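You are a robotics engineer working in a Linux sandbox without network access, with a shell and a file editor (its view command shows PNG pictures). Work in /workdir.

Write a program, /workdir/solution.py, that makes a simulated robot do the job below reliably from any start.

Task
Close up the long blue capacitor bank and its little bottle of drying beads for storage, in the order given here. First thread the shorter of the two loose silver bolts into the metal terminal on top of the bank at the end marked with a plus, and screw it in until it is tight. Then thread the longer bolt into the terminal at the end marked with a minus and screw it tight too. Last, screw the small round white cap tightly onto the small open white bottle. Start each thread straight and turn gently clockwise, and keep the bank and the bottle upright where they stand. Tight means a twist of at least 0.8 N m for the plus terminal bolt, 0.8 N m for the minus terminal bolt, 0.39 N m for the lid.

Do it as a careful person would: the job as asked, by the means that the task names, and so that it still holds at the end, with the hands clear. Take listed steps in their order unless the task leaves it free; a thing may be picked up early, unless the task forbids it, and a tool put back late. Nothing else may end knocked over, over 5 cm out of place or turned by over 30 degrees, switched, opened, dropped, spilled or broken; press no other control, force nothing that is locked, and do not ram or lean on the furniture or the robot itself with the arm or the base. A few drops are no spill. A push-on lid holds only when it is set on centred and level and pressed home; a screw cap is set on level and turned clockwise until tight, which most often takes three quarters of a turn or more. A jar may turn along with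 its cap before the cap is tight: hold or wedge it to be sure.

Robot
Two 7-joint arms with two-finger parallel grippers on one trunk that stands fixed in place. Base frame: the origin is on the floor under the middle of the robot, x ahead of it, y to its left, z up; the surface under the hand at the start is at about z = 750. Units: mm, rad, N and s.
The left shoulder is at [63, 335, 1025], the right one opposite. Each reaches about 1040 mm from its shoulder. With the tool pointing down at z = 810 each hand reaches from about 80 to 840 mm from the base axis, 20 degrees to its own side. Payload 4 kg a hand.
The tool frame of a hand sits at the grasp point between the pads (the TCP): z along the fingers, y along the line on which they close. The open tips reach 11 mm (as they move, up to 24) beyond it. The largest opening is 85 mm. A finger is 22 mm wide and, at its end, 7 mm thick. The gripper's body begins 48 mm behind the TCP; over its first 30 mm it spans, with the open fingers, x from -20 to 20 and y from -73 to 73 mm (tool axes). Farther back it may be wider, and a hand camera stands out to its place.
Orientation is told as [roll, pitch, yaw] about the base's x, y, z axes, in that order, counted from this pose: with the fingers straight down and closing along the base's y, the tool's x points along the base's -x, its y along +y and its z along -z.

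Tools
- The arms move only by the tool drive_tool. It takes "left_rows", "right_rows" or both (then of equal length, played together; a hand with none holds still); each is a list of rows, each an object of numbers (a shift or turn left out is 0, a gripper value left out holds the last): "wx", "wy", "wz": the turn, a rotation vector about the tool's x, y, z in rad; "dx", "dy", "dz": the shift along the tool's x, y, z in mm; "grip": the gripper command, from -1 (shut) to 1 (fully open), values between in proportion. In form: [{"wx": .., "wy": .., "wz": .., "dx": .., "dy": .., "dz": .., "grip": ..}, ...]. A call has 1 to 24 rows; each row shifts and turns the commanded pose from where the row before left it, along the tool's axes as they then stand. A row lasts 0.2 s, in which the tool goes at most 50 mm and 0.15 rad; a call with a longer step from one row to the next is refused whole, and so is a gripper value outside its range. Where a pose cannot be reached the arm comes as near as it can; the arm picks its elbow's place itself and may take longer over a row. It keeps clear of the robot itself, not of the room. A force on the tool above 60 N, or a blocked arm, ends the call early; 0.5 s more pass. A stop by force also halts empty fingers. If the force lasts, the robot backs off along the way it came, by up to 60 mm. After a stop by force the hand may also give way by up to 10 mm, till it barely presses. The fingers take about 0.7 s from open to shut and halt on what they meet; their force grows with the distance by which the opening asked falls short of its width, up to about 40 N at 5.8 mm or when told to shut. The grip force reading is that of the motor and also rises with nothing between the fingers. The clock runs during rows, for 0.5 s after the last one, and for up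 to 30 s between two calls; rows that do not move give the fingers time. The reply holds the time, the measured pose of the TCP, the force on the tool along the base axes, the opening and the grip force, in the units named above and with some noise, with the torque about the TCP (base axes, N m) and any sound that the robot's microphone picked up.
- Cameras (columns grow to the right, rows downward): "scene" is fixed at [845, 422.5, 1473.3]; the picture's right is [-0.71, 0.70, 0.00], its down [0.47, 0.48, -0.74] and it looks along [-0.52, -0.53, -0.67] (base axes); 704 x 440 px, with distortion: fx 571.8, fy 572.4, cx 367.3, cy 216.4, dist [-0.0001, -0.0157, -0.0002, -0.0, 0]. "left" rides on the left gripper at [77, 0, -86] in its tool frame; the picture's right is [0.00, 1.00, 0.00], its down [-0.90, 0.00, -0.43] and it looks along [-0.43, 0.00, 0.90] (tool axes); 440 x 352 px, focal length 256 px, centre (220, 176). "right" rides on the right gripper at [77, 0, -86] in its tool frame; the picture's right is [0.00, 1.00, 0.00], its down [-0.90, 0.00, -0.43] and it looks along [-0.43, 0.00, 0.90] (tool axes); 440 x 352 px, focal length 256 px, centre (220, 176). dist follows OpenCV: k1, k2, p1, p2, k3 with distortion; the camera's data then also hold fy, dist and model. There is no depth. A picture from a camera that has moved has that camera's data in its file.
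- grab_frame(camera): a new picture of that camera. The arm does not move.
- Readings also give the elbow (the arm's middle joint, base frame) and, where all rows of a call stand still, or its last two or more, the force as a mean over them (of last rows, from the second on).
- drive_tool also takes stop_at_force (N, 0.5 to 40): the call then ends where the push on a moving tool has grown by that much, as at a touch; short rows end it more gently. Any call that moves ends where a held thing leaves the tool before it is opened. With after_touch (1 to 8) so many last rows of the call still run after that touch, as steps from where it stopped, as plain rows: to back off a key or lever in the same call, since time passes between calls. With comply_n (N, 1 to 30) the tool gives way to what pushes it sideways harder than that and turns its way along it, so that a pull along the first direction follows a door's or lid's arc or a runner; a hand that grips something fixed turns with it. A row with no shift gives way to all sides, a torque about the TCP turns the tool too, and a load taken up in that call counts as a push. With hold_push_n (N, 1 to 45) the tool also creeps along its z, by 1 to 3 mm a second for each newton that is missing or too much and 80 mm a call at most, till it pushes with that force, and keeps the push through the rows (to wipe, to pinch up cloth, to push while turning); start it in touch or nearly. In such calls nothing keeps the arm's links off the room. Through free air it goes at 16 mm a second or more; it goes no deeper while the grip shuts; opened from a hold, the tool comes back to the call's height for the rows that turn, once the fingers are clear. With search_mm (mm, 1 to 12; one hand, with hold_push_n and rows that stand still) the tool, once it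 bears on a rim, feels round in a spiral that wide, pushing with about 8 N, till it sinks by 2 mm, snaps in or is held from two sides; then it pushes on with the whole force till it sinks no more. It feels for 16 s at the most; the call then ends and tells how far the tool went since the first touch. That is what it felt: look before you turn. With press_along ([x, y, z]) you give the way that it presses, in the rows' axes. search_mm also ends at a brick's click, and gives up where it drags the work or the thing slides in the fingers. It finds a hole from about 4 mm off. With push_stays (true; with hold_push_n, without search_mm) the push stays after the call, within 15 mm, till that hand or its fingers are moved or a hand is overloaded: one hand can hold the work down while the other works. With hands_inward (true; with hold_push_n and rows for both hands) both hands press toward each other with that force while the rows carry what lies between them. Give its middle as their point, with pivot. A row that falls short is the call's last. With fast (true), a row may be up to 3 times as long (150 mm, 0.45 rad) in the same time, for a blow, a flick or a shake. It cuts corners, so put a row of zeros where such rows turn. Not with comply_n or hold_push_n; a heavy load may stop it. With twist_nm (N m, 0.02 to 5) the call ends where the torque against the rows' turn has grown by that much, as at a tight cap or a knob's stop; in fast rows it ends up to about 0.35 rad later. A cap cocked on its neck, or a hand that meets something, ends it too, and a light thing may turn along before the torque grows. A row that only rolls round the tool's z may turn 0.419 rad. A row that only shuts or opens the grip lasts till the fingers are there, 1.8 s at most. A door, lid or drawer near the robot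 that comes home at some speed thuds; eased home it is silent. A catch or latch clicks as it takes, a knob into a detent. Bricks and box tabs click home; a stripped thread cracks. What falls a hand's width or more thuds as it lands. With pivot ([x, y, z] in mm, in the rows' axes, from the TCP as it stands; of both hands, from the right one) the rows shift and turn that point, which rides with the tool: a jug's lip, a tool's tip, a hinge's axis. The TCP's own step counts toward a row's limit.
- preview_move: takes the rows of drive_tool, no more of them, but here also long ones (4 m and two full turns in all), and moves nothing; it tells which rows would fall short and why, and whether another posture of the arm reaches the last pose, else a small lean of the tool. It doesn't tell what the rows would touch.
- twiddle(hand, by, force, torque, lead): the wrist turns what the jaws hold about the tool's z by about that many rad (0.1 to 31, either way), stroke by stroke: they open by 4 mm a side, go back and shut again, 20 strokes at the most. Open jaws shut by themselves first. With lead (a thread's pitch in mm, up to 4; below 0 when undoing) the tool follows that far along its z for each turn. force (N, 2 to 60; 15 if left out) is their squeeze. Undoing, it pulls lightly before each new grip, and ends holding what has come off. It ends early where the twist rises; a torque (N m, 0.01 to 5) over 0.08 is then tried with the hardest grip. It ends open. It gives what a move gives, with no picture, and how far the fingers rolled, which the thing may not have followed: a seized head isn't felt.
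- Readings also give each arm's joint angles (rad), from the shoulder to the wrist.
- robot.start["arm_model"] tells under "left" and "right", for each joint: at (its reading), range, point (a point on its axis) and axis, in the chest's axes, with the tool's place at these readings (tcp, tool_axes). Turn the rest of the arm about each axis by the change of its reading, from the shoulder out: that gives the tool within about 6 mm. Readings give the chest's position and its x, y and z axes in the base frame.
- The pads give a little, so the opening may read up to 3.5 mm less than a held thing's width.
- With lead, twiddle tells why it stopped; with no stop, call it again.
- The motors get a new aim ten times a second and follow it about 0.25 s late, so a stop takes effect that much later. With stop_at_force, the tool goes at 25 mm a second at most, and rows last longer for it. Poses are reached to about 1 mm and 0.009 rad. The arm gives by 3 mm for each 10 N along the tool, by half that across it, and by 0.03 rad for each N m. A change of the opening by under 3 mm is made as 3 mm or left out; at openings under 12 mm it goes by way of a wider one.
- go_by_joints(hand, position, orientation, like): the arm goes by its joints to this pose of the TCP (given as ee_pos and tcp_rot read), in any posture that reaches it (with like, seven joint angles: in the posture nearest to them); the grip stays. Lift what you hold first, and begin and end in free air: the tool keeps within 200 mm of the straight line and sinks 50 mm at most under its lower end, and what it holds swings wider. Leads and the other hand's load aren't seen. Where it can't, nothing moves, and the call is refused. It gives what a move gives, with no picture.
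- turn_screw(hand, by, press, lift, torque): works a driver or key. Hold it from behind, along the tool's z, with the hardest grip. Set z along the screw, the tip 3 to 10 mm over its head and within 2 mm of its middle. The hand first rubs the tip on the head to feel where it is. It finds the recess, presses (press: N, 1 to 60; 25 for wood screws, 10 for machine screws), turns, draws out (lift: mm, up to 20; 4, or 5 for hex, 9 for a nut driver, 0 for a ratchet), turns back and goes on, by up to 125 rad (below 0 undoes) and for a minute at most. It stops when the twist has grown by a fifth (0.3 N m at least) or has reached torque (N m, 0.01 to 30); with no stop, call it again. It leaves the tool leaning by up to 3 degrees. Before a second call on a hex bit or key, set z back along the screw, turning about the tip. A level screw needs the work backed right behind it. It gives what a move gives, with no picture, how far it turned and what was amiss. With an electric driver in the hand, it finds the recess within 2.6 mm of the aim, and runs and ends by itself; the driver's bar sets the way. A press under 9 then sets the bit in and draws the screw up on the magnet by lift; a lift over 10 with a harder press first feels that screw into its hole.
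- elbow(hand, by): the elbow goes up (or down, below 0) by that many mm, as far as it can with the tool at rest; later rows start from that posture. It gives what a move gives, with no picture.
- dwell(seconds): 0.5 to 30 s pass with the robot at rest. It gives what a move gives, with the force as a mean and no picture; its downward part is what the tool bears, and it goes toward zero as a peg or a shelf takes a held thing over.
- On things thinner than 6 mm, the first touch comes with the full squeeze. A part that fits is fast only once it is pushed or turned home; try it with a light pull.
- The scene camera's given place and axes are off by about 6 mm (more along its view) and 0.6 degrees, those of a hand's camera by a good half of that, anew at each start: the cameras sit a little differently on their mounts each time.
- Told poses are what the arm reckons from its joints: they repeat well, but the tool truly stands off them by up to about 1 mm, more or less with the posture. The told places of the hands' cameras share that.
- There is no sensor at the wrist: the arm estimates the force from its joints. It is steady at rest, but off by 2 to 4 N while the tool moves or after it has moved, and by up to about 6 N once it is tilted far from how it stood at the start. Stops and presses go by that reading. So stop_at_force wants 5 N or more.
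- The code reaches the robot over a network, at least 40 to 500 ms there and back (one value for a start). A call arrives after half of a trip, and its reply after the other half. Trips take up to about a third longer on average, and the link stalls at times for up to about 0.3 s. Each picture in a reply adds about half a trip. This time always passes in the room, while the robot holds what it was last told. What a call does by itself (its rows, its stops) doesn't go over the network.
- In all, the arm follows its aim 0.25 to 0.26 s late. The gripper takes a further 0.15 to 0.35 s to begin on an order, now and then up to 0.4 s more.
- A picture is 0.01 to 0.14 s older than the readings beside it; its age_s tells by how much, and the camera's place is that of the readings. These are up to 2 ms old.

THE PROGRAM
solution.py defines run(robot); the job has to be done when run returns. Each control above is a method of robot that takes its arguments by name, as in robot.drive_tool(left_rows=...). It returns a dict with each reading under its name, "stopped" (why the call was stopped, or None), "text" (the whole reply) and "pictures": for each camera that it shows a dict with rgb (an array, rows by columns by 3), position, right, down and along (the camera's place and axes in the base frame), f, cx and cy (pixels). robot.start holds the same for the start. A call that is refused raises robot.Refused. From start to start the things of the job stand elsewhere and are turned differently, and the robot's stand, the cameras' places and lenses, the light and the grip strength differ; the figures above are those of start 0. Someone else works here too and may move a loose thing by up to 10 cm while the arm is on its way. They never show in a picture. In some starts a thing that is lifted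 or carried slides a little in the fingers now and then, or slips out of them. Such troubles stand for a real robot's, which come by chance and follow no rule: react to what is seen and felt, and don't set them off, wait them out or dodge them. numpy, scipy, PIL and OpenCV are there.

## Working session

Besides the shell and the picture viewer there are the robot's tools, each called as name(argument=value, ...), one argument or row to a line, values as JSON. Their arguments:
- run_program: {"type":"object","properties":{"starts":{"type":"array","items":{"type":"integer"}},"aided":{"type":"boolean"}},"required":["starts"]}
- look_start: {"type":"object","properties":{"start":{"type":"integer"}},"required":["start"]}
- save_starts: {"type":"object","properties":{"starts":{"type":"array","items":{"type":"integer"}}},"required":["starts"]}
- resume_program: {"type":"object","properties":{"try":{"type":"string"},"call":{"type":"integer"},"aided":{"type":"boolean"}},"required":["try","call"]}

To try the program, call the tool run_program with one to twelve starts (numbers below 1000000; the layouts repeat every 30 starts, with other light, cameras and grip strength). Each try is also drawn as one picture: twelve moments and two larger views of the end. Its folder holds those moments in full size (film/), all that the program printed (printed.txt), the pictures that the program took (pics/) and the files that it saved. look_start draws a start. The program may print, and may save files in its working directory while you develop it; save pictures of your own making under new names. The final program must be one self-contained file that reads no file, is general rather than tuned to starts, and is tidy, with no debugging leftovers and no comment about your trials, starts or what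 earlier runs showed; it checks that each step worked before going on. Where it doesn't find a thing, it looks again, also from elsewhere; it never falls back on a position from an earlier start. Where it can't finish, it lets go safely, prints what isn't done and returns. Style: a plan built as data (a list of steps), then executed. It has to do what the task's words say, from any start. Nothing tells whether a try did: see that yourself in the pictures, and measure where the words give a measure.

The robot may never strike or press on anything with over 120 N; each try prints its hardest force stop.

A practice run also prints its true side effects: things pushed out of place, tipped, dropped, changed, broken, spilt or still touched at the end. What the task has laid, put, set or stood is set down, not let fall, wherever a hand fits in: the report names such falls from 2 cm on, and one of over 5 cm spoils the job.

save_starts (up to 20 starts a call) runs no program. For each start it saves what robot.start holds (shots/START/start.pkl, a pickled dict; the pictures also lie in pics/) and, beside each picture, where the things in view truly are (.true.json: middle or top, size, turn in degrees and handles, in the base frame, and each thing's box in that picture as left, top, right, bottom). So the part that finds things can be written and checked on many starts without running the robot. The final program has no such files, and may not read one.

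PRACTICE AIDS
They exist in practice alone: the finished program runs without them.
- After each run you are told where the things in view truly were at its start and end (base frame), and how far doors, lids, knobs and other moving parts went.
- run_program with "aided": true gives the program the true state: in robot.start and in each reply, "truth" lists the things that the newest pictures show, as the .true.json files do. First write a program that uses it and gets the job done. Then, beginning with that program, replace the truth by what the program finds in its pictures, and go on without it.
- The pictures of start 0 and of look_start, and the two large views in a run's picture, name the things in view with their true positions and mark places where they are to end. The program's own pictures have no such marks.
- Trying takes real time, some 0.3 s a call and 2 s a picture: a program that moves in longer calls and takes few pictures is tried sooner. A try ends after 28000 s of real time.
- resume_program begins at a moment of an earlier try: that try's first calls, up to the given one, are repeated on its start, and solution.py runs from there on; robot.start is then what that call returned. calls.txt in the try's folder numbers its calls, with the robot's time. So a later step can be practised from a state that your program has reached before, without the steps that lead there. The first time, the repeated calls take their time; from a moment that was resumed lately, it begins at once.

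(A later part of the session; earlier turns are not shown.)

```bash
cd /workdir/dev && ls -t | head -30; cat mk.sh; cat final.sh; cat e72.py; wc -l p_*.py
```

```text
e72.py
p_table.py
ch8.py
t64.py
t61.py
p_arm.py
p_plan.py
p_job.py
ch7.py
bak9
e48.py
p_head.py
p_find.py
ch6.py
t63.py
e71.py
ch5.py
t62.py
ch4.py
t60.py
e70.py
e69.py
e68.py
e67.py
e66.py
e65.py
e64.py
e63.py
e62.py
tw3.py
#!/bin/bash
cd /workdir/dev; cat p_head.py p_see.py p_fit.py p_find.py p_arm.py p_plan.py p_table.py p_job.py d_truth.py "$@" > ../solution.py
#!/bin/bash
cd /workdir/dev; cat p_head.py p_see.py p_fit.py p_find.py p_arm.py p_plan.py p_table.py p_job.py | grep -v '#D$' | python -c "
import sys,re
t=sys.stdin.read()
t=re.sub(r'\n+(?=(class |def |@dataclasses))', '\n\n\n', t).replace('@dataclasses.dataclass\n\n\n','@dataclasses.dataclass\n')
t=re.sub(r'(\n    [^\n]*)\n+(?=[A-Z][A-Za-z_]+ = )(?=BODY_BALLS|KINDS|Reach|Step)', r'\1\n\n\n', t)
open('../solution.py','w').write(t)"
python - <<'P'
import ast,collections,re
t=open('/workdir/solution.py').read(); tree=ast.parse(t)
loads=collections.Counter(n.id for n in ast.walk(tree) if isinstance(n,ast.Name) and isinstance(n.ctx,ast.Load))
attrs=collections.Counter(n.attr for n in ast.walk(tree) if isinstance(n,ast.Attribute) and isinstance(n.ctx,ast.Load))
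import builtins
defs=set(dir(builtins))
for n in ast.walk(tree):
    if isinstance(n,(ast.FunctionDef,ast.ClassDef)):
        defs.add(n.name)
        if not loads[n.name] and not attrs[n.name] and n.name not in('run','__init__'): print('unused def',n.name)
    if isinstance(n,ast.arg): defs.add(n.arg)
    if isinstance(n,ast.Name) and isinstance(n.ctx,ast.Store):
        defs.add(n.id)
        if not loads[n.id] and n.id!='_': print('unused name',n.id)
    if isinstance(n,ast.alias):
        defs.add(n.asname or n.name)
        if not loads[n.asname or n.name]: print('unused import',n.name)
    if isinstance(n,ast.ExceptHandler): defs.add(n.name)
print('undefined',set(loads)-defs)
for f in ast.walk(tree):
    if isinstance(f,ast.FunctionDef):
        l={n.id for n in ast.walk(f) if isinstance(n,ast.Name) and isinstance(n.ctx,ast.Load)}
        s={n.id for n in ast.walk(f) if isinstance(n,ast.Name) and isinstance(n.ctx,ast.Store)}|{a.arg for a in f.args.args}
        if s-l-{'_','self'}: print('unused local',f.name,s-l-{'_','self'})
print(len(t.split('\n')),'lines; longest',max(map(len,t.split('\n'))), 'over 130:',sum(len(l)>130 for l in t.split('\n')))
P

def run(robot):
    """practice: go on from a fallen bolt; the first map of the bare table is made up"""
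    job=Job(robot); hook(job,robot)
    for a in job.arms:
        if a.opening<5: job.lost['short bolt']=a.position
    job.back_off()
    job.homes={'short bolt':np.array([430,-180,759.3]),'long bolt':np.array([430,-20,759.3])}
    X,Y=np.meshgrid(MAP_SPAN+MAP_MIDDLE[0],MAP_SPAN+MAP_MIDDLE[1]); job.first_bare=(X>335)&(X<700)&(abs(Y+100)<350)
    for s in PLAN[:7]: s.action(job,*s.things)
    job.first_bare&=beside(np.stack([X,Y],-1),job.places['plus'],job.places['minus'])>34
    for s in PLAN[7:12]: s.action(job,*s.things)
    print('stood',job.places['short bolt'])
  272 p_arm.py
  188 p_find.py
   51 p_fit.py
   99 p_head.py
  555 p_job.py
  156 p_plan.py
  144 p_see.py
  234 p_table.py
 1699 total
```

```bash
cd /workdir/dev && cat p_job.py
```

```text
def peak(twists):
    """The greatest mean of three readings in a row."""
    return np.convolve(twists, np.ones(3) / 3).max()


def ring(radius):
    return list(radius * heading(np.arange(6) * np.pi / 3))


def held_swing(arm, view, forward):
    """The turn by which the bolt in a hand has left the upright; forward is the camera's side of it."""
    span = BOLT_SPAN[arm.load.name]
    swing = bolt_swing(view, arm.position + arm.axes @ arm.load.centre + span * UP, span + 0.8, forward)  #D
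    say("  swing", np.degrees(swing @ np.cross(forward, UP)), np.degrees(swing @ forward))  #D
    return bolt_swing(view, arm.position + arm.axes @ arm.load.centre + span * UP, span + 0.8, forward)


class Job(Table):
    """The work of the hands."""

    def __init__(self, robot):
        super().__init__(robot)
        self.stance, self.lean, self.to_turn = None, None, {}

    def carrier(self):
        return next(arm for arm in self.arms if arm.load)

    def reach(self, arm, name, *how):
        """The best way for an arm to reach down to a thing; a way that comes near the clutter counts for less."""
        clear, close = (reach_down(arm, self.posts(without), self.places[name], *how) for without in ([name], [name, "clutter"]))
        return max(clear, close._replace(merit=0.1 * close.merit), key=by_score)

    def pick(self, name, locate, width, hanging, reach):
        """Take a thing from above; locate(view, guess, search) tells where it is, twice on the way down."""
        arm, axes, place = reach.arm, reach.axes, self.places[name]
        say("  pick", name, arm.name, reach.merit, "angle", np.degrees(bearing(axes[:, 0])), reach.depth)  #D
        self.park(self.other(arm))
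        arm.grip(width + 17)
        self.travel(arm, place + reach.offset + (reach.depth + 47) * UP, axes, within=1.5)
        place = locate(arm.view(), place, 14)
        arm.move(place + reach.offset + (reach.depth + 15) * UP, axes, within=0.5)
        self.places[name] = place = locate(arm.view(), place, 4)
        arm.move(place + reach.offset, axes, step=5, within=0.5, stop_at_force=10)
        arm.take(name, width)
        st(arm, "  gripped")  #D
        arm.load = Load(name, width, hanging, (self.places.pop(name), axes), (place - arm.position) @ arm.axes, np.eye(3))
        arm.rise(LIFT)
        arm.check_load()

    def hover(self, arm):
        """Hold a load a little above the place where it is to be set down."""
        place, axes = arm.load.origin
        axes = axes @ arm.load.righting
        position = place + 22 * UP - axes @ arm.load.centre
        if apart(arm.position, position) < 30:
            arm.move(position, axes)
        else:
            self.travel(arm, position, axes)

    def put_back(self, arm):
        with contextlib.suppress(Setback):
            self.hover(arm)
        for _ in range(8):
            if arm.feel_down(36):
                return

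    def flange_grip(self, bolt, slant):
        """Where a lying bolt's washer is in the axes of a hand that takes it at a slant, and the dip that brings it upright."""
        dip = slant + np.arcsin(self.lying[bolt][2])
        return [4, 0, FINGERTIP - 7 * (1 - np.sin(slant)) / np.cos(slant)] - BOLT_SPAN[bolt] * UP @ pointing(0.0, dip), dip

    def open_spots(self, start, posts, distances):
        """The three roomiest spots of bare table that lie at these distances from start, with a free way to them."""
        def room(goal):
            path = np.pad(np.linspace(start, goal, 10)[3:], [(0, 0), (0, 1)])[:, None]
            gaps = clearance(path, posts, table=False).clip(max=130)
            return (gaps.min() > WASHER_RADIUS) * (gaps[-1] + gaps.mean()) * self.first_bare[table_cells(goal, 60)].mean() ** 2

        goals = np.vstack([start + distance * heading(np.arange(16) * np.pi / 8) for distance in distances])
        return distinct([(room(goal), goal) for goal in goals if self.first_bare[table_cells(goal, 50)].mean() > 0.8], 70)[:3]

    def lifting_moves(self, bolt, arm, posts):
        """Ways to take a lying bolt by its flange and tip it upright, or to lay it so that this can be done next."""
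        def tipping(start, goal, lies, slant):
            held, dip = self.flange_grip(bolt, slant)
            angles = lies, lies + np.resize(np.linspace(-1.5, 1.5, 7), len(lies))
            return low_move(arm, posts, held, (start, at_height(goal, TABLE + WASHER_UP)), angles, (QUARTER + slant, dip))

        axis, lie = self.lying[bolt], bearing(self.lying[bolt])
        washer = at_height(self.places[bolt] - (BOLT_LENGTH[bolt] / 2 - WASHER_UP) * axis, TABLE + WASHER_RADIUS)
        for spot in [washer, *self.open_spots(washer, posts, (60, 120, 200))]:
            for slant in (0.62, 0.42):
                yield tipping(washer, spot, np.full(70, lie), slant)
            handy = tipping(spot, spot, np.repeat(np.arange(24) * np.pi / 12, 14), 0.62)
            change = wrap(bearing(handy.axes[:, 0]) - lie)
            for side in (1, -1):
                first, held = np.full(30, bearing(side * axis)), self.flange_grip(bolt, 0.0)[0] * [side, 1, 1]
                yield low_move(arm, posts, held, (washer, spot), (first, first + change), (QUARTER, QUARTER), 0.2 * handy.merit)

    def sliding_moves(self, bolt, arm, posts):
        """Ways to slide a bolt into the open, with the hand leaning off the bank's wall; one on its head is toppled too."""
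        middle, away = at_height(self.places[bolt], TABLE + 10), off_line(self.places[bolt], self.places["plus"], self.places["minus"])
        for spot, (asides, liking), dip in itertools.product(self.open_spots(middle, posts, (80,)), SLIDES, (0.75, 1.0, 1.25)):
            angles, dips = bearing(-away) + np.outer(asides, np.ones(40)), (dip, dip - 0.35 * self.on_head(bolt))
            yield low_move(arm, posts, [-3, 0, FINGERTIP - 3], (middle, spot), angles, dips, liking, opening=80.0, lift=2.0)

    def on_head(self, bolt):
        return self.lying[bolt][2] < -0.5

    def best_move(self, bolt):
        """The first way of handling a fallen bolt that has room, and its move; coming near the clutter is the last resort."""
        kinds = [(self.carry_over, self.lifting_moves)] * (not self.on_head(bolt)) + [(self.draw_out, self.sliding_moves)]
        for without, (perform, moves) in itertools.product([[bolt], [bolt, "clutter"]], kinds):
            found = [move for arm in self.arms for move in moves(bolt, arm, self.posts(without) + TRUNK) if move.merit > 0.015]
            say("  ", moves.__name__, without, [(round(float(m.merit), 2), m.arm.name, m.upright, m.start.round().tolist(), m.goal.round().tolist()) for m in sorted(found, key=by_score)[-1:]])  #D
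            if found:
                return perform, max(found, key=by_score)
        raise Setback(f"there is no room to take the fallen {bolt}")

    def stand_bolt(self, bolt):
        """Stand a fallen bolt on its foot again."""
        for _ in range(6):
            if bolt not in self.lying:
                return
            perform, move = self.best_move(bolt)
            self.come_down(move)
            del self.places[bolt]
            perform(bolt, move)
            move.arm.withdraw()
            if not self.bolt_at(bolt, at_height(move.goal, TABLE), move.upright):
                raise Setback(f"the {bolt} did not stay as it was set down")
        raise Setback(f"the {bolt} cannot be stood up")

    def come_down(self, move):
        arm = move.arm
        self.park(self.other(arm))
        self.park(arm)
        arm.grip(move.opening)
        if not arm.swing_to(at_height(move.position, SWING_HEIGHT), move.axes, move.joints):
            raise OutOfReach(f"the {arm.name} arm cannot take the planned posture")
        arm.move(move.position - 40 * move.axes[:, 2], move.axes, within=0.7, stop_at_force=15)
        arm.move(move.position, move.axes, step=5, within=0.5, stop_at_force=10)

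    def draw_out(self, bolt, move):
        """Pinch a bolt however it comes to hand, and slide it over the table."""
        if move.arm.grip(0) < 3:
            raise Setback(f"the {move.arm.name} hand missed the {bolt}")
        st(move.arm, "  pinched")  #D
        move.arm.glide(move.path)
        move.arm.grip(move.opening)

    def carry_over(self, bolt, move):
        """Take a lying bolt, turn it just above the table, and set it down."""
        arm, width = move.arm, 2 * FLANGE_RADIUS
        arm.take(bolt, width)
        st(arm, "  gripped")  #D
        arm.load = Load(bolt, width, 60.0, (move.goal, move.path[-1][1]), (move.start - arm.position) @ arm.axes, np.eye(3))
        arm.glide(move.path)
        st(arm, "  carried")  #D
        for _ in range(3 * move.upright):
            self.hover(arm)
            arm.check_load()
            if not arm.load.allow_for(held_swing(arm, arm.view(), -heading(arm.angle)), arm.axes):
                break
        tr(self, arm.name, "terminal bolt")  #D
        self.put_back(arm)
        st(arm, "  set down")  #D
        arm.let_go()

    def bolt_leans(self, bolt, terminal):
        found = [way for way in leans(self.arms, self.places[terminal] + (BOLT_LENGTH[bolt] + 12) * UP) if way[0] > 0]
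        if not found:
            raise Hopeless(f"the {terminal} terminal is out of reach")
        return found

    def pick_bolt(self, bolt, terminal):
        """Take a bolt by the flange under its head, well down the pads, leaning where reach or room call for it."""
        if bolt in self.mounted:
            return
        length = BOLT_LENGTH[bolt]
        flange = length - FLANGE_DOWN
        ways = [(merit * liking * reach.merit, reach, lean) for merit, arm, lean in self.bolt_leans(bolt, terminal)
                for depth, liking in GRIP_DEPTHS for reach in [self.reach(arm, bolt, flange - WASHER_UP, depth, lean.dip, 34)]]
        merit, reach, self.lean = max(ways, key=by_score)
        if not merit:
            raise Setback(f"there is no room to take the {bolt}")
        views = self.look_closely(self.places[bolt] - WASHER_UP * UP, SLANT, reach.arm)

        def locate(view, guess, search):
            _, foot, _ = bolt_match(views, guess - WASHER_UP * UP, length, search=search)
            score, seen, _ = bolt_match([view], foot, length, search=search)
            say("  locate", foot, score, seen - foot, [(c - foot)[:2].round(1).tolist() + [round(float(q), 2)] for v in views + [view] for c, q in [fit_outline(v, foot + WASHER_UP * UP, 4, WASHER_RADIUS)]])  #D
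            washer, quality = fit_outline(view, foot + WASHER_UP * UP, search, WASHER_RADIUS)
            if not (score > 0.12 and apart(seen, foot) < 4 or quality > 0.55 and apart(washer, foot) < 2):
                raise Setback(f"the {bolt} is not where it was")
            return foot + WASHER_UP * UP

        self.pick(bolt, locate, 2 * FLANGE_RADIUS, flange, reach)

    def bolt_stroke(self, arm, hole):
        """First bearing, tool axes and length of a stroke that turns the held bolt, upright, on its hole."""
        ways = []
        for stroke in (self.lean.stroke, QUARTER):
            for aside in np.arange(-3, 4) * 0.55:
                angles = arm.facing(hole) + aside + stroke * np.linspace(0.5, -0.5, 5)
                axes = pointing(angles, self.lean.dip) @ arm.load.righting
                ease = arm.ease(hole + (arm.hanging + 12) * UP - FINGERTIP * axes[..., 2], axes).min()
                ways.append((ease * stroke * (1 - 0.3 * abs(aside)) * (abs(aside) + stroke / 2 < 2.7), angles[0], axes[0], stroke))
        return max(ways, key=by_score)[1:]

    def start_bolt(self, bolt, terminal):
        """Stand the bolt on its hole, make sure by touch and sight that it is straight, and turn it until it catches."""
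        if bolt in self.mounted:
            return
        arm, hole = self.carrier(), self.places[terminal]
        load = arm.load
        for attempt, offset in enumerate([0 * UP] * 6 + ring(2.2)):
            angle, axes, stroke = self.bolt_stroke(arm, hole)
            self.travel(arm, hole + (arm.hanging + 12) * UP - 35 * heading(angle) - FINGERTIP * axes[:, 2], axes, within=1.5)
            view = arm.view()
            self.places[terminal] = hole = sight(view, "terminal", hole, 14, TERMINAL_RADIUS)
            tr(self, arm.name, terminal + " terminal bolt")  #D
            if attempt and load.allow_for(held_swing(arm, view, heading(angle)), axes):
                continue
            arm.move(hole + offset + (WASHER_UP + 15) * UP - axes @ load.centre, axes, within=0.7, stop_at_force=10)
            touched = arm.feel_down(29, force=7)
            slid = (arm.position + axes @ load.centre - hole)[2] - WASHER_UP
            st(arm, f"  touch slid {slid:.1f}")  #D
            load.centre = load.centre - touched * slid * UP @ axes
            tr(self, arm.name, terminal + " terminal bolt")  #D
            if touched and np.linalg.norm(held_swing(arm, arm.view(), heading(angle))) < 0.1:
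                turned = arm.turn_about(hole + offset, stroke, hold_push_n=6, press_along=(-UP @ arm.axes).tolist())
                if self.thread_holds(arm):
                    arm.let_go()
                    self.mounted[bolt], self.to_turn[bolt] = terminal, 2 * np.pi * THREAD_TURNS - turned
                    return
            arm.rise(4)
        raise Setback("the thread did not catch")

    def thread_holds(self, arm):
        """Pull lightly on the held bolt: it has caught if it resists rather than rises."""
        height = arm.position[2]
        st(arm, "  turned")  #D
        arm.drive([row(UP @ arm.axes)] * 9 + [{}])
        st(arm, "  pulled")  #D
        arm.check_load()
        if arm.position[2] - height + 0.25 * arm.read("contact_force")[2] > 2.5:
            return False
        arm.drive([row(-5 * UP @ arm.axes), {}])
        return True

    def run_down(self, bolt, terminal):
        """Turn a started bolt by its flange, stroke by stroke, for the length of its thread."""
        _, arm, lean = max(self.bolt_leans(bolt, terminal), key=by_score)
        hole = self.places[terminal]
        axes = pointing(arm.facing(hole) + lean.stroke / 2, lean.dip)
        position = hole + (BOLT_LENGTH[bolt] - THREAD_DEPTH - FLANGE_DOWN) * UP + (7 - FINGERTIP) * axes[:, 2]
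        say("  lean", arm.name, np.degrees(lean.dip))  #D
        self.park(self.other(arm))
        arm.grip(31)
        self.travel(arm, position + 28 * UP, axes, within=1.0)
        arm.move(position, axes, step=5, stop_at_force=10)
        while self.to_turn[bolt] > 0.1:
            stroke = min(lean.stroke, self.to_turn[bolt])
            arm.move(position, axes, within=0.7)
            arm.take(bolt, 2 * FLANGE_RADIUS)
            turned = arm.turn_about(hole, stroke, PITCH * stroke / (2 * np.pi))
            self.to_turn[bolt] = 0.0 if turned < stroke / 4 else self.to_turn[bolt] - turned
            st(arm, f"  stroke tw {arm.twist(hole):.2f} {yaws(self, arm)[:3]}")  #D
            arm.grip(31)
        arm.rise(35)
        self.places[terminal] = at_height(sight(arm.view(), "washer", at_height(hole, SEAT_Z), 9, WASHER_RADIUS), TERMINAL_Z)
< truncated lines 275-285 >
...older)
                holder.grip(hold.opening)
                say("  stance", stance.merit, holder.name, np.degrees(stance.angle), np.degrees(np.array(stance.turning[:3])), stance.joints, stance.gateway)  #D
                if holder.swing_to(*side_pose(point, stance.angle, hold, BACK_OFF, SWING_HEIGHT - hold.low), stance.joints):
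                    self.stance = stance, point
                    holder.move(*side_pose(point, stance.angle, hold, BACK_OFF, 70))
                    holder.move(*side_pose(point, stance.angle, hold, BACK_OFF, 12), stop_at_force=15)
                    return stance
                found = [other for other in found if abs(other.joints - stance.joints).max() > 0.3]
        raise Setback("the arms find no way to work there together")

    def bring_turner(self, opening):
        """Bring the upper hand in past the holding one, to above the work; gives its axes."""
        stance, point = self.stance
        above, axes = tips_at(at_height(point, stance.hold.passing - FINGERTIP), stance.angle + stance.turning.first, stance.turning.dip)
        stance.turner.grip(opening)
        stance.turner.move(stance.gateway, axes)
        stance.turner.move(above, axes)
        return axes

    def leave_stance(self):
        (stance, point), self.stance = self.stance, None
        holder, turner = stance.holder, stance.turner
        for arm in (turner, holder):
            arm.let_go()
        with contextlib.suppress(Setback):
            if apart(turner.position, point) < 100:
                turner.move(at_height(turner.position, stance.hold.passing))
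                turner.move(stance.gateway)
            self.park(turner)
        holder.grip(stance.hold.opening)
        holder.move(side_pose(point, holder.angle, stance.hold, BACK_OFF, 12)[0])
        holder.move(at_height(holder.position, SWING_HEIGHT))
        holder.swing_upright(*holder.berth)

    def turn_stepwise(self, centres, gauge, steps, enough=np.inf):
        """Turn hands clockwise about their centres in small steps; gives what gauge reads after each."""
        twists = []
        while len(twists) < steps and peak(twists + [0]) < enough:
            if self.link.drive({arm: arm.rows_about(centre, 0.04, step=0.021) + [{}] * 3 for arm, centre in centres.items()}):
                raise Setback("a hand was stopped while it tightened")
            twists.append(gauge())
        say("   twists", np.array(twists), "peak", peak(twists), [float(arm.read("grasp_force")) for arm in self.arms], yaws(self, self.stance[0].turner))  #D
        return twists

    def tighten_bolt(self, bolt, terminal):
        """One hand's grip is too weak for the twist, so both take the washer, from the side and from above, and turn it."""
        washer = at_height(self.places[terminal], SEAT_Z)
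        stance = self.take_stance(at_height(washer, BANK_TOP + 1), [bolt], WASHER_WAYS)
        holder, turner, hold = stance.holder, stance.turner, stance.hold
        holder.move(*side_pose(washer, stance.angle, hold, 30, 12), within=1.0)
        centre = sight(holder.view(), "washer", washer, 5, WASHER_RADIUS)
        holder.move(*side_pose(centre, stance.angle, hold, 0, 5), step=12, within=0.6, stop_at_force=10)
        holder.touch_down(20)
        holder.rise(1)
        st(holder, "  side touch")  #D
        axes = self.bring_turner(hold.opening)
        turner.move(at_height(washer, BANK_TOP + 40) - FINGERTIP * axes[:, 2], axes, within=1.0, stop_at_force=10)
        turner.move(at_height(washer, BANK_TOP + 10) - FINGERTIP * axes[:, 2], axes, within=0.5, stop_at_force=10)
        turner.touch_down(24)
        turner.rise(1.6)
        st(turner, "  top touch")  #D
        twist = self.twist_washer({holder: centre, turner: washer}, hold)
        self.leave_stance()
        if not twist:
            self.to_turn[bolt] = 2 * np.pi
            raise Setback(f"the {bolt} still turns freely")
        if twist < BOLT_TWIST:
            print(f"The {bolt} is as tight as both hands can turn it, but they felt only {twist:.2f} N m.")

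    def twist_washer(self, centres, hold):
        """Turn with both hands, pass by pass, until the twist is ample or grows no more; gives the twist, zero if not seated."""
        angles, steps, peaks, idle = {arm: arm.angle for arm in centres}, int(hold.swing / 0.04), [], 0.0

        def sweep(enough=np.inf):
            twists = self.turn_stepwise(centres, lambda: sum(arm.twist(centre) for arm, centre in centres.items()) - idle, steps, enough)
            self.link.drive({arm: [grip_row(hold.opening), {}, {}] for arm in centres})
            self.link.drive({arm: arm.rows_about(centre, wrap(arm.angle - angles[arm])) + [{}] for arm, centre in centres.items()})
            return twists

        idle, ample = np.mean(sweep()), 1.7 * BOLT_TWIST
        for _ in range(12):
            for arm in centres:
                arm.take("washer", 2 * WASHER_RADIUS)
            peaks.append(peak(sweep(ample)))
            firm = sum(twist > 0.55 for twist in peaks)
            if max(peaks) >= ample or firm >= (3 if max(peaks) > 1.4 * BOLT_TWIST else 7):
                return max(peaks)
            if len(peaks) == 5 and not firm:
                break
        return 0.0

    def pick_cap(self):
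        """Note how the bottle stands, and take the cap with the arm that reaches both best."""
        if "cap" in self.mounted:
            return
        if not self.bottle_at(self.places["bottle"]):
            raise Setback("the bottle is not where it was")
        ways = [(reach.merit * self.over_bottle(arm).merit, reach) for arm in self.arms
                for reach in [self.reach(arm, "cap", 0, CAP_HEIGHT - 2, QUARTER, 48)]]
        merit, reach = max(ways, key=by_score)
        if not merit:
            raise Setback("neither arm reaches both the cap and the bottle")
        self.pick("cap", lambda view, *near: sight(view, "cap", *near, CAP_RADIUS), 2 * CAP_RADIUS, CAP_HEIGHT, reach)

    def over_bottle(self, arm):
        return self.reach(arm, "bottle", CAPPED_Z - MOUTH_Z, CAP_HEIGHT - 2, QUARTER, 45)

    def set_cap(self):
        """Set the cap level on the neck; the height at which it touches tells whether it sits over the rim or on it."""
        if "cap" in self.mounted:
            return
        arm, mouth = self.carrier(), self.places["bottle"]
        axes = self.over_bottle(arm).axes
        self.travel(arm, mouth + (CAP_HEIGHT + 62) * UP - axes @ arm.load.centre, axes, within=1.5)
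        view = arm.view()
        self.places["bottle"] = mouth = sight(view, "bottle", mouth, 10, *MOUTH_AXES)
        hand, held = arm.position, arm.axes @ arm.load.centre
        cap = sight(view, "cap", hand + held, 10, CAP_RADIUS) - hand
        if apart(cap, held) > 1.2:
            arm.move(mouth + 6 * axes[:, 1] + (CAP_HEIGHT + 12) * UP - held, axes, within=1.0, stop_at_force=15)
            arm.touch_down(24)
            held[2] = MOUTH_Z + CAP_HEIGHT - arm.position[2]
            st(arm, f"  rim: cap slid {(arm.axes @ arm.load.centre - held)[2]:.1f}")  #D
            arm.rise(3)
            cap = sight(view, "cap", hand + held, 10, CAP_RADIUS) - hand
        else:
            arm.move(mouth + (CAP_HEIGHT + 12) * UP - cap, axes, within=1.0, stop_at_force=15)
        for offset in [0 * UP, *ring(1.0), *ring(2.0), *ring(3.2)]:
            arm.move(mouth + offset + (CAP_HEIGHT + 3) * UP - cap, axes, step=5, within=0.5)
            arm.touch_down(22)
            st(arm, f"  cap top {arm.position[2] + cap[2]:.1f} off {(arm.position + cap - mouth)[:2].round(1)}")  #D
            if arm.position[2] + cap[2] < CAPPED_Z + 2.8:
                arm.let_go()
                self.mounted["cap"] = "bottle"
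                arm.rise(25)
                tr(self, arm.name, "lid", "bottle")  #D
                return
            arm.rise(3)
        raise Setback("the cap does not go over the neck")

    def bottle_askew(self, angle):
        """How far the bottle's long axis is turned from a holding hand's bearing."""
        return wrap(2 * (self.bottle_lie - angle)) / 2

    def hold_bottle(self):
        """Hold the bottle from the side, best so that its oval body wedges against the cap's turn, and come down round the cap."""
        def liking(angle):
            return 0.2 + 0.8 * ramp(abs(self.bottle_askew(angle - 0.44)), 1.05, 0.7)

        cap = at_height(self.places["bottle"], CAPPED_Z)
        stance = self.take_stance(at_height(cap, MOUTH_Z - 5), ["bottle", "cap"], [(BOTTLE_HOLD, CAP_TURNINGS)], liking)
        holder, turner, hold = stance.holder, stance.turner, stance.hold
        holder.move(*side_pose(cap, stance.angle, hold, 45, 12), within=1.0, stop_at_force=15)
        sight(holder.view(), "cap", cap, 8, CAP_RADIUS)
        holder.move(*side_pose(cap, stance.angle, hold), step=12, within=0.6, stop_at_force=10)
        holder.take("bottle", sum(BOTTLE_AXES), 10)
        st(holder, f"  side grip, askew {np.degrees(self.bottle_askew(stance.angle)):.0f}")  #D
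        axes = self.bring_turner(46)
        turner.move(cap + (FINGERTIP + 30) * UP, axes, within=1.0)
        cap = sight(turner.view(), "cap", cap, 14, CAP_RADIUS)
        self.places["bottle"] = at_height(cap, MOUTH_Z)
        tr(self, turner.name, "lid", "bottle")  #D
        turner.move(cap + (FINGERTIP - CAP_HEIGHT + 2.5) * UP, axes, step=10, within=0.5, stop_at_force=10)

    def screw_cap(self):
        """Turn the cap in strokes until it resists, then in small steps until it is tight."""
        stance, mouth = self.stance[0], self.places["bottle"]
        holder, turner, axes, idle = stance.holder, stance.turner, stance.turner.axes, 0.0

        def gauge():
            return (2 * turner.twist(mouth) - holder.twist(mouth)) / 3 - idle

        def regrip():
            turner.grip(44)
            turner.move(at_height(mouth, turner.position[2]), axes, within=0.7)
            turner.take("cap", 2 * CAP_RADIUS)

        idle = np.mean(self.turn_stepwise({turner: mouth}, gauge, 6))
        for _ in range(round(6 * np.pi / stance.turning.stroke)):
            regrip()
            stopped = turner.drive(turner.rows_about(mouth, stance.turning.stroke, step=0.1) + [{}], hold_push_n=6, twist_nm=0.3)
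            st(turner, f"  cap tw {gauge():.2f} {holder.opening} {yaws(self, turner)[3:]}")  #D
            if stopped or gauge() > 0.3:
                regrip()
                if peak(self.turn_stepwise({turner: mouth}, gauge, 14, 1.45 * CAP_TWIST)) > 1.15 * CAP_TWIST:
                    break
        else:
            raise Setback("the cap does not get tight")
        self.square_bottle()
        self.leave_stance()

    def square_bottle(self):
        """Turn the bottle back by its cap if it went round in the holding hand, whose opening tells by how much."""
        stance, (long, short) = self.stance[0], BOTTLE_AXES
        before = self.bottle_askew(stance.angle)
        askew = np.arcsin(np.sqrt(ramp(((stance.holder.opening + 0.7) / 2) ** 2, short ** 2, long ** 2)))
        turned = (np.copysign(askew * (askew > 0.25), before) - before + 2.4) % np.pi - 2.4
        stance.holder.grip(stance.hold.opening)
        if abs(turned) > 0.25:
            stance.turner.drive(stance.turner.rows_about(self.places["bottle"], turned, step=0.05) + [{}])
        say("  bottle turned", np.degrees(turned), yaws(self, stance.turner)[3:])  #D

    def back_off(self):
        """After a setback: put back what is carried, let go, and bring both hands clear."""
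        for arm in self.arms:
            if arm.still_holds():
                with contextlib.suppress(Setback):
                    self.put_back(arm)
            if arm.load:
                self.lost[arm.load.name] = arm.position
            arm.let_go()
        if self.stance:
            with contextlib.suppress(Setback):
                self.leave_stance()
        for arm in sorted(self.arms, key=lambda arm: arm.position[2], reverse=True):
            with contextlib.suppress(Setback):
                self.park(arm)


Step = collections.namedtuple("Step", "stage words action things", defaults=[()])

PLAN = [
    Step("search", "look over the table", Job.survey),
    Step("search", "find the cap", Job.find_cap),
    Step("left camera", "calibrate the left camera", Job.calibrate, ("left",)),
    Step("right camera", "calibrate the right camera", Job.calibrate, ("right",)),
    Step("search", "find the bank", Job.find_bank),
    Step("signs", "read the signs on the bank", Job.read_signs),
    Step("search", "find the bottle", Job.find_bottle),
    Step("search", "find the long bolt", Job.find_bolt, ("long bolt",)),
    Step("search", "find the short bolt", Job.find_bolt, ("short bolt",)),
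    Step("search", "note what else is on the table", Job.find_clutter),
    Step("search", "stand the short bolt up if it lies", Job.stand_bolt, ("short bolt",)),
    Step("search", "stand the long bolt up if it lies", Job.stand_bolt, ("long bolt",)),
    Step("plus", "pick up the short bolt", Job.pick_bolt, ("short bolt", "plus")),
    Step("plus", "thread the short bolt into the plus terminal", Job.start_bolt, ("short bolt", "plus")),
    Step("plus", "screw the short bolt in", Job.run_down, ("short bolt", "plus")),
    Step("plus", "tighten the short bolt", Job.tighten_bolt, ("short bolt", "plus")),
    Step("minus", "pick up the long bolt", Job.pick_bolt, ("long bolt", "minus")),
    Step("minus", "thread the long bolt into the minus terminal", Job.start_bolt, ("long bolt", "minus")),
    Step("minus", "screw the long bolt in", Job.run_down, ("long bolt", "minus")),
    Step("minus", "tighten the long bolt", Job.tighten_bolt, ("long bolt", "minus")),
    Step("cap", "pick up the cap", Job.pick_cap),
    Step("cap", "set the cap on the bottle", Job.set_cap),
    Step("cap", "take hold of the bottle", Job.hold_bottle),
    Step("cap", "screw the cap tight", Job.screw_cap),
]


def run(robot):
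    """Work through the plan; a setback calls for a new search and for the steps of its own stage again."""
    job, done, setbacks = Job(robot), set(), collections.Counter()
    hook(job, robot)  #D
    while len(done) < len(PLAN):
        step = next(step for step in PLAN if step not in done)
        say("STEP", job.link.readings["t"], step.words)  #D
        try:
            step.action(job, *step.things)
            done.add(step)
        except Setback as trouble:
            print(f"Could not {step.words}: {trouble}.")
            say("SETBACK", trouble)  #D
            job.back_off()
            setbacks[step] += 1
            if setbacks[step] == TRIES or isinstance(trouble, Hopeless):
                left = [other.words for other in PLAN[PLAN.index(step):] if other not in done]
                print(f"Not done: {'; '.join(left)}.")
                return
            done -= {other for other in PLAN if other.stage in ("search", step.stage)}
    print("Both bolts and the cap are screwed on.")
```

```bash
cd /workdir/dev && cat p_table.py
```

```text
class Table:
    """What is known of the things on the table, and how the arms get about among them and look at them."""

    def __init__(self, robot):
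        self.link = Link(robot)
        self.arms = Arm(self.link, "left"), Arm(self.link, "right")
        self.places, self.mounted, self.homes, self.lost, self.lying = {}, {}, {}, {}, {}
        self.clutter, self.pictures, self.first_bare, self.surveys, self.bottle_lie = [], [], None, 0, 0.0

    def other(self, arm):
        return self.arms[arm is self.arms[0]]

    def posts(self, without=()):
        """What stands on the table, as upright posts and walls: start, end, radius, top."""
        sizes = {name: (WASHER_RADIUS, length - WASHER_UP) for name, length in BOLT_LENGTH.items()}
        sizes.update(cap=(CAP_RADIUS, 0.0), bottle=(BOTTLE_AXES[0], 10.0))
        places = {**self.places, **{name: self.places[base] + WASHER_UP * UP for name, base in self.mounted.items()}}
        posts = [(places[name], places[name], radius, places[name][2] + rise)
                 for name, (radius, rise) in sizes.items() if name in places and name not in without]
        if "plus" in places:
            unseen = max(BOLT_LENGTH.get(name, 0.0) for name in ["bank", *self.lost])
            posts.append((places["plus"], places["minus"], BANK_RADIUS, TERMINAL_Z + unseen))
        return posts + ([] if "clutter" in without else [(point, point, 8.0, TABLE + 110) for point in self.clutter])

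    def floor(self, start, end):
        """The lowest TCP height at which an empty upright hand passes from start to end."""
        path = np.linspace(start, end, 20)
        tops = [top for a, b, radius, top in self.posts() if beside(path, a, b).min() < radius + 110]
        return max(tops + [TABLE + 70 if "plus" in self.places else TERMINAL_Z]) + FINGERTIP + 12

    def travel(self, arm, position, axes, **options):
        """Up, across and down."""
        height = self.floor(arm.position, position) + arm.hanging
        if arm.position[2] < height - 3:
            arm.move(at_height(arm.position, height))
        if position[2] < height - 3:
            arm.move(at_height(position, height), axes)
        arm.move(position, axes, **options)

    def park(self, arm):
        if apart(arm.position, arm.berth[0]) > 20:
            with contextlib.suppress(OutOfReach):
                self.travel(arm, *arm.berth)
            arm.swing_upright(*arm.berth)

    def views(self):
        return [View(picture, arm.camera_error) for arm, picture in self.pictures]

    def look(self, arm):
        """A new view past wide open fingers, kept for the search for things."""
        if arm.opening < WIDEST - 5:
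            arm.grip(WIDEST)
        view = arm.view()
        self.pictures.append((arm, view.picture))
        return view

    def look_closely(self, point, slant, arm=None, low=False):
        """Two views of point from either side. Near the bank they run along its wall; low ones are taken from beside it."""
        arm = arm or min(self.arms, key=lambda arm: apart(arm.shoulder, point))
        self.park(self.other(arm))
        away, views = off_line(point, self.places["plus"], self.places["minus"]), []
        angle = bearing(away) if BANK_RADIUS < np.linalg.norm(away) < 160 else arm.facing(point) + 0.5 * np.sin(self.surveys - 1)
        beside_wall = at_height(point + max(0, BANK_RADIUS + 100 - np.linalg.norm(away)) * heading(angle), TABLE + 130)
        for side in (-1, 1):
            axes = pointing(angle + side * QUARTER)
            for above in [beside_wall] * low + [at_height(point, self.floor(point, point) + 25)]:
                place = above + (slant * (above[2] - CAMERA[2] - point[2]) - CAMERA[0]) * axes[:, 0]
                place += min(0, FARTHEST_LOOK - apart(place, arm.shoulder)) * heading(arm.facing(place))
                if arm.ease(place, axes) and clearance(hand_balls(place, axes, WIDEST), self.posts() + TRUNK) > 15:
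                    break
            with contextlib.suppress(OutOfReach):
                self.travel(arm, place, axes)
            views.append(self.look(arm))
        return views

    def survey(self):
        """Take pictures from high above; each further survey takes them from other places."""
        self.pictures = []
        if not self.surveys:
            for arm in self.arms:
                self.pictures.append((arm, self.link.robot.start["pictures"][arm.name]))
                arm.swing_upright(*arm.berth)
        shift = min(self.surveys, 1) * heading(2.4 * self.surveys)
        self.surveys += 1
        for arm, outlooks in zip(self.arms, OUTLOOKS):
            self.park(self.other(arm))
            for x, y, degrees in outlooks:
                with contextlib.suppress(OutOfReach):
                    self.travel(arm, [x, y, SWING_HEIGHT + 10] + 40 * shift, pointing(np.radians(degrees) + 0.5 * shift[1]))
                self.look(arm)

    def find_cap(self):
        """Find the cap on the table or, once it has been handled, on the bottle."""
        views = self.views()
        score, place = max(candidates(views, "cap") + [(0.0, None)], key=by_score)
        say("  cap", score, place)  #D
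        if score > 0.35:
            self.places["cap"] = place
            self.mounted.pop("cap", None)
            self.lost.pop("cap", None)
        elif "cap" not in self.places and "cap" not in self.mounted:
            if "bottle" not in self.places or support(views, "capped bottle", at_height(self.places["bottle"], CAPPED_Z)) < 0.25:
                raise Setback("the cap is not to be seen")
            self.mounted["cap"] = "bottle"

    def calibrate(self, hand):
        """Find how a hand's camera sits on its mount by looking at the cap from six sides."""
        arm = self.arms[hand == "right"]
        self.park(self.other(arm))
        cap, views, centres = self.places["cap"], [], []
        for side, back, aside, rise in [(1, 60, 0, 120), (1, 10, -60, 0), (1, 10, 60, 0), (-1, 10, -60, 0), (-1, 10, 60, 0), (-1, 60, 0, 120)]:
            axes = pointing(arm.facing(cap) + side * QUARTER)
            self.travel(arm, at_height(cap - axes @ [back, aside, 0], self.floor(cap, cap) + rise), axes)
            views.append(self.look(arm))
            centres.append(sight(views[-1], "cap", cap, 25, CAP_RADIUS))
        error, cap, misfit = mount_error(views, centres)
        say("CAL", hand, error * [1, 1, 1, 1000, 1000, 1000], cap, misfit)  #D
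        if misfit > 1.0:
            raise Setback("the sightings of the cap disagree")
        arm.camera_error, self.places["cap"] = error, cap

    def find_bank(self):
        """Find both terminals; once their signs are known, each keeps the name of the nearer old place."""
        views, known = self.views(), [self.places[end] for end in ("plus", "minus") if end in self.places]
        found = candidates(views, "terminal") + (candidates(views, "washer") if known else [])
        say("  bank", [(round(float(s), 2), p.round().tolist()) for s, p in found if s > 0.12])  #D
        pairs = [(one * two, a, b) for one, a in found for two, b in found
                 if min(one, two) > 0.15 and abs(apart(a, b) - TERMINAL_SPAN) < 8
                 and (not known or apart(a, known[0]) < apart(b, known[0]))]
        if pairs:
            ends = max(pairs, key=by_score)[1:]
            if not known or max(map(apart, ends, known)) > 4:
                self.places["plus"], self.places["minus"] = (at_height(end, TERMINAL_Z) for end in ends)
        elif not any(score > 0.3 and apart(place, end) < 4 for score, place in found for end in known):
            raise Setback("the bank's terminals are not to be seen")

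    def read_signs(self):
        ends = [self.places["plus"], self.places["minus"]]
        bars = [cross_bar(self.look_closely(end, 0.55), end, other) for end, other in (ends, ends[::-1])]
        say("  signs", np.array(bars))  #D
        if max(bars) < 0.35 or min(bars) > 0.5 * max(bars):
            raise Setback("the signs on the bank cannot be told apart")
        self.places["plus"], self.places["minus"] = ends if bars[0] > bars[1] else ends[::-1]

    def find_bottle(self):
        """Try the likeliest spots, and the bottle's last known place."""
        views, capped = self.views(), "cap" in self.mounted
        found = [bottle_match(views, place, capped) for place in spots(views, "capped bottle" if capped else "bottle")]
        say("  bottles", sorted([(round(float(s), 2), p[:2].round().tolist()) for s, p, _ in found], reverse=True)[:3])  #D
        likely = [place for score, place, _ in sorted(found, key=by_score, reverse=True)[:3] if score > 0.1]
        if not any(map(self.bottle_at, likely + [place for name, place in self.places.items() if name == "bottle"])):
            raise Setback("the bottle is not to be seen")

    def bottle_at(self, place):
        """Look from close by whether the bottle is at place; if so, note where and how it stands."""
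        score, mouth, lie = bottle_match(self.look_closely(place, STEEP), place, "cap" in self.mounted)
        say("  bottle", place, score, mouth, np.degrees(lie))  #D
        if score > 0.35:
            self.places["bottle"], self.bottle_lie = mouth, lie
        return score > 0.35

    def look_where_lost(self, name):
        """Take pictures on both sides of where a thing left the fingers."""
        if name in self.lost:
            across = np.cross(UP, unit(self.places["plus"] - self.places["minus"]))
            for side in (-70, 70):
                self.look_closely(at_height(self.lost[name], TABLE) + side * across, SLANT)

    def bolt_spots(self, views, bolt):
        """Whether it would stand there, and the points to try for a bolt: upright on the table and, once work has begun, otherwise."""
        def ranked(points, z, search):
            found = [bolt_match(views, at_height(point, z), BOLT_LENGTH[bolt], search=search)[:2] for point in points]
            return distinct([match for match in found if match[0] > 0.11], 12)

        yield True, ranked(spots(views, "bolt"), TABLE, 8)
        if self.homes:
            yield False, fresh_spots(self.first_bare, views, self.lost.get(bolt, self.homes[bolt]))
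            yield True, ranked(np.linspace(self.places["plus"], self.places["minus"], 8), BANK_TOP, 25)

    def vacant(self, foot):
        """Whether a loose bolt may be at foot: not where something else is known to be."""
        if any(apart(foot, start) < 25 for start, end, _, _ in self.posts(["clutter"]) if start is end):
            return False
        from_wall = beside(foot, self.places["plus"], self.places["minus"]) - BANK_RADIUS
        if from_wall < 40:
            return from_wall > -3 or foot[2] > TABLE
        return not self.homes or self.first_bare[table_cells(foot, 15)].mean() > 0.4

    def find_bolt(self, bolt):
        """Find a bolt by its outline."""
        if bolt in self.mounted:
            return
        self.places.pop(bolt, None)
        self.look_where_lost(bolt)
        for upright, feet in self.bolt_spots(self.views(), bolt):
            if any(self.bolt_at(bolt, foot, upright) for foot in list(filter(self.vacant, feet))[:4]):
                return
        raise Setback(f"the {bolt} is not to be seen")

    def bolt_at(self, bolt, foot, upright):
        """Look from close by whether this bolt, not the one of the other length, is at foot; if so, note where and how."""
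        views = self.look_closely(foot, SLANT) if upright else self.look_closely(foot, STEEP, low=True)
        washers, qualities = zip(*(fit_outline(view, foot + (BOLT_LENGTH[bolt] - WASHER_UP) * UP, 25, WASHER_RADIUS) for view in views))
        if not upright and min(qualities) > 0.7 and apart(*washers) < 3:
            return self.note_bolt(bolt, at_height(washers[0], TABLE), -UP)
        matches = {name: bolt_match(views, foot, length, upright, 8 if upright else 45) for name, length in BOLT_LENGTH.items()}
        say("  " + bolt, upright, foot, {k: round(float(v[0]), 2) for k, v in matches.items()})  #D
        score, foot, axis = matches.pop(bolt)
        least = max(0.22 if upright and foot[2] < BANK_TOP else 0.27, matches.popitem()[1][0] + (0.08 if upright else 0.03))
        if score < least or score < 0.35 and not self.vacant(foot):
            return False
        if upright and np.mean([fit_outline(view, foot + WASHER_UP * UP, 3, WASHER_RADIUS)[1] for view in views]) < 0.3:
            return False
        return self.note_bolt(bolt, foot, axis)

    def note_bolt(self, bolt, foot, axis):
        self.places[bolt], self.lying[bolt] = foot + WASHER_UP * UP, axis
        self.lost.pop(bolt, None)
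        if axis[2] > 0.5:
            del self.lying[bolt]
        return True

    def find_clutter(self):
        """Note where other things stand and, the first time, where the bolts do and where the table is bare but for them."""
        if not self.homes:
            self.homes = {bolt: self.places[bolt] for bolt in BOLT_LENGTH}
            self.first_bare = np.any([bare_table(self.views())[1], *(table_cells(home, 50) for home in self.homes.values())], 0)
        points = other_things(self.views(), self.places.get("cap", self.places["bottle"]))
        for start, end, radius, _ in self.posts(["clutter"]):
            points = points[beside(points, start, end) > radius + 42]
        self.clutter = list(points)
        say("  clutter", len(points), {k: v.round(1).tolist() for k, v in self.places.items()})  #D
```

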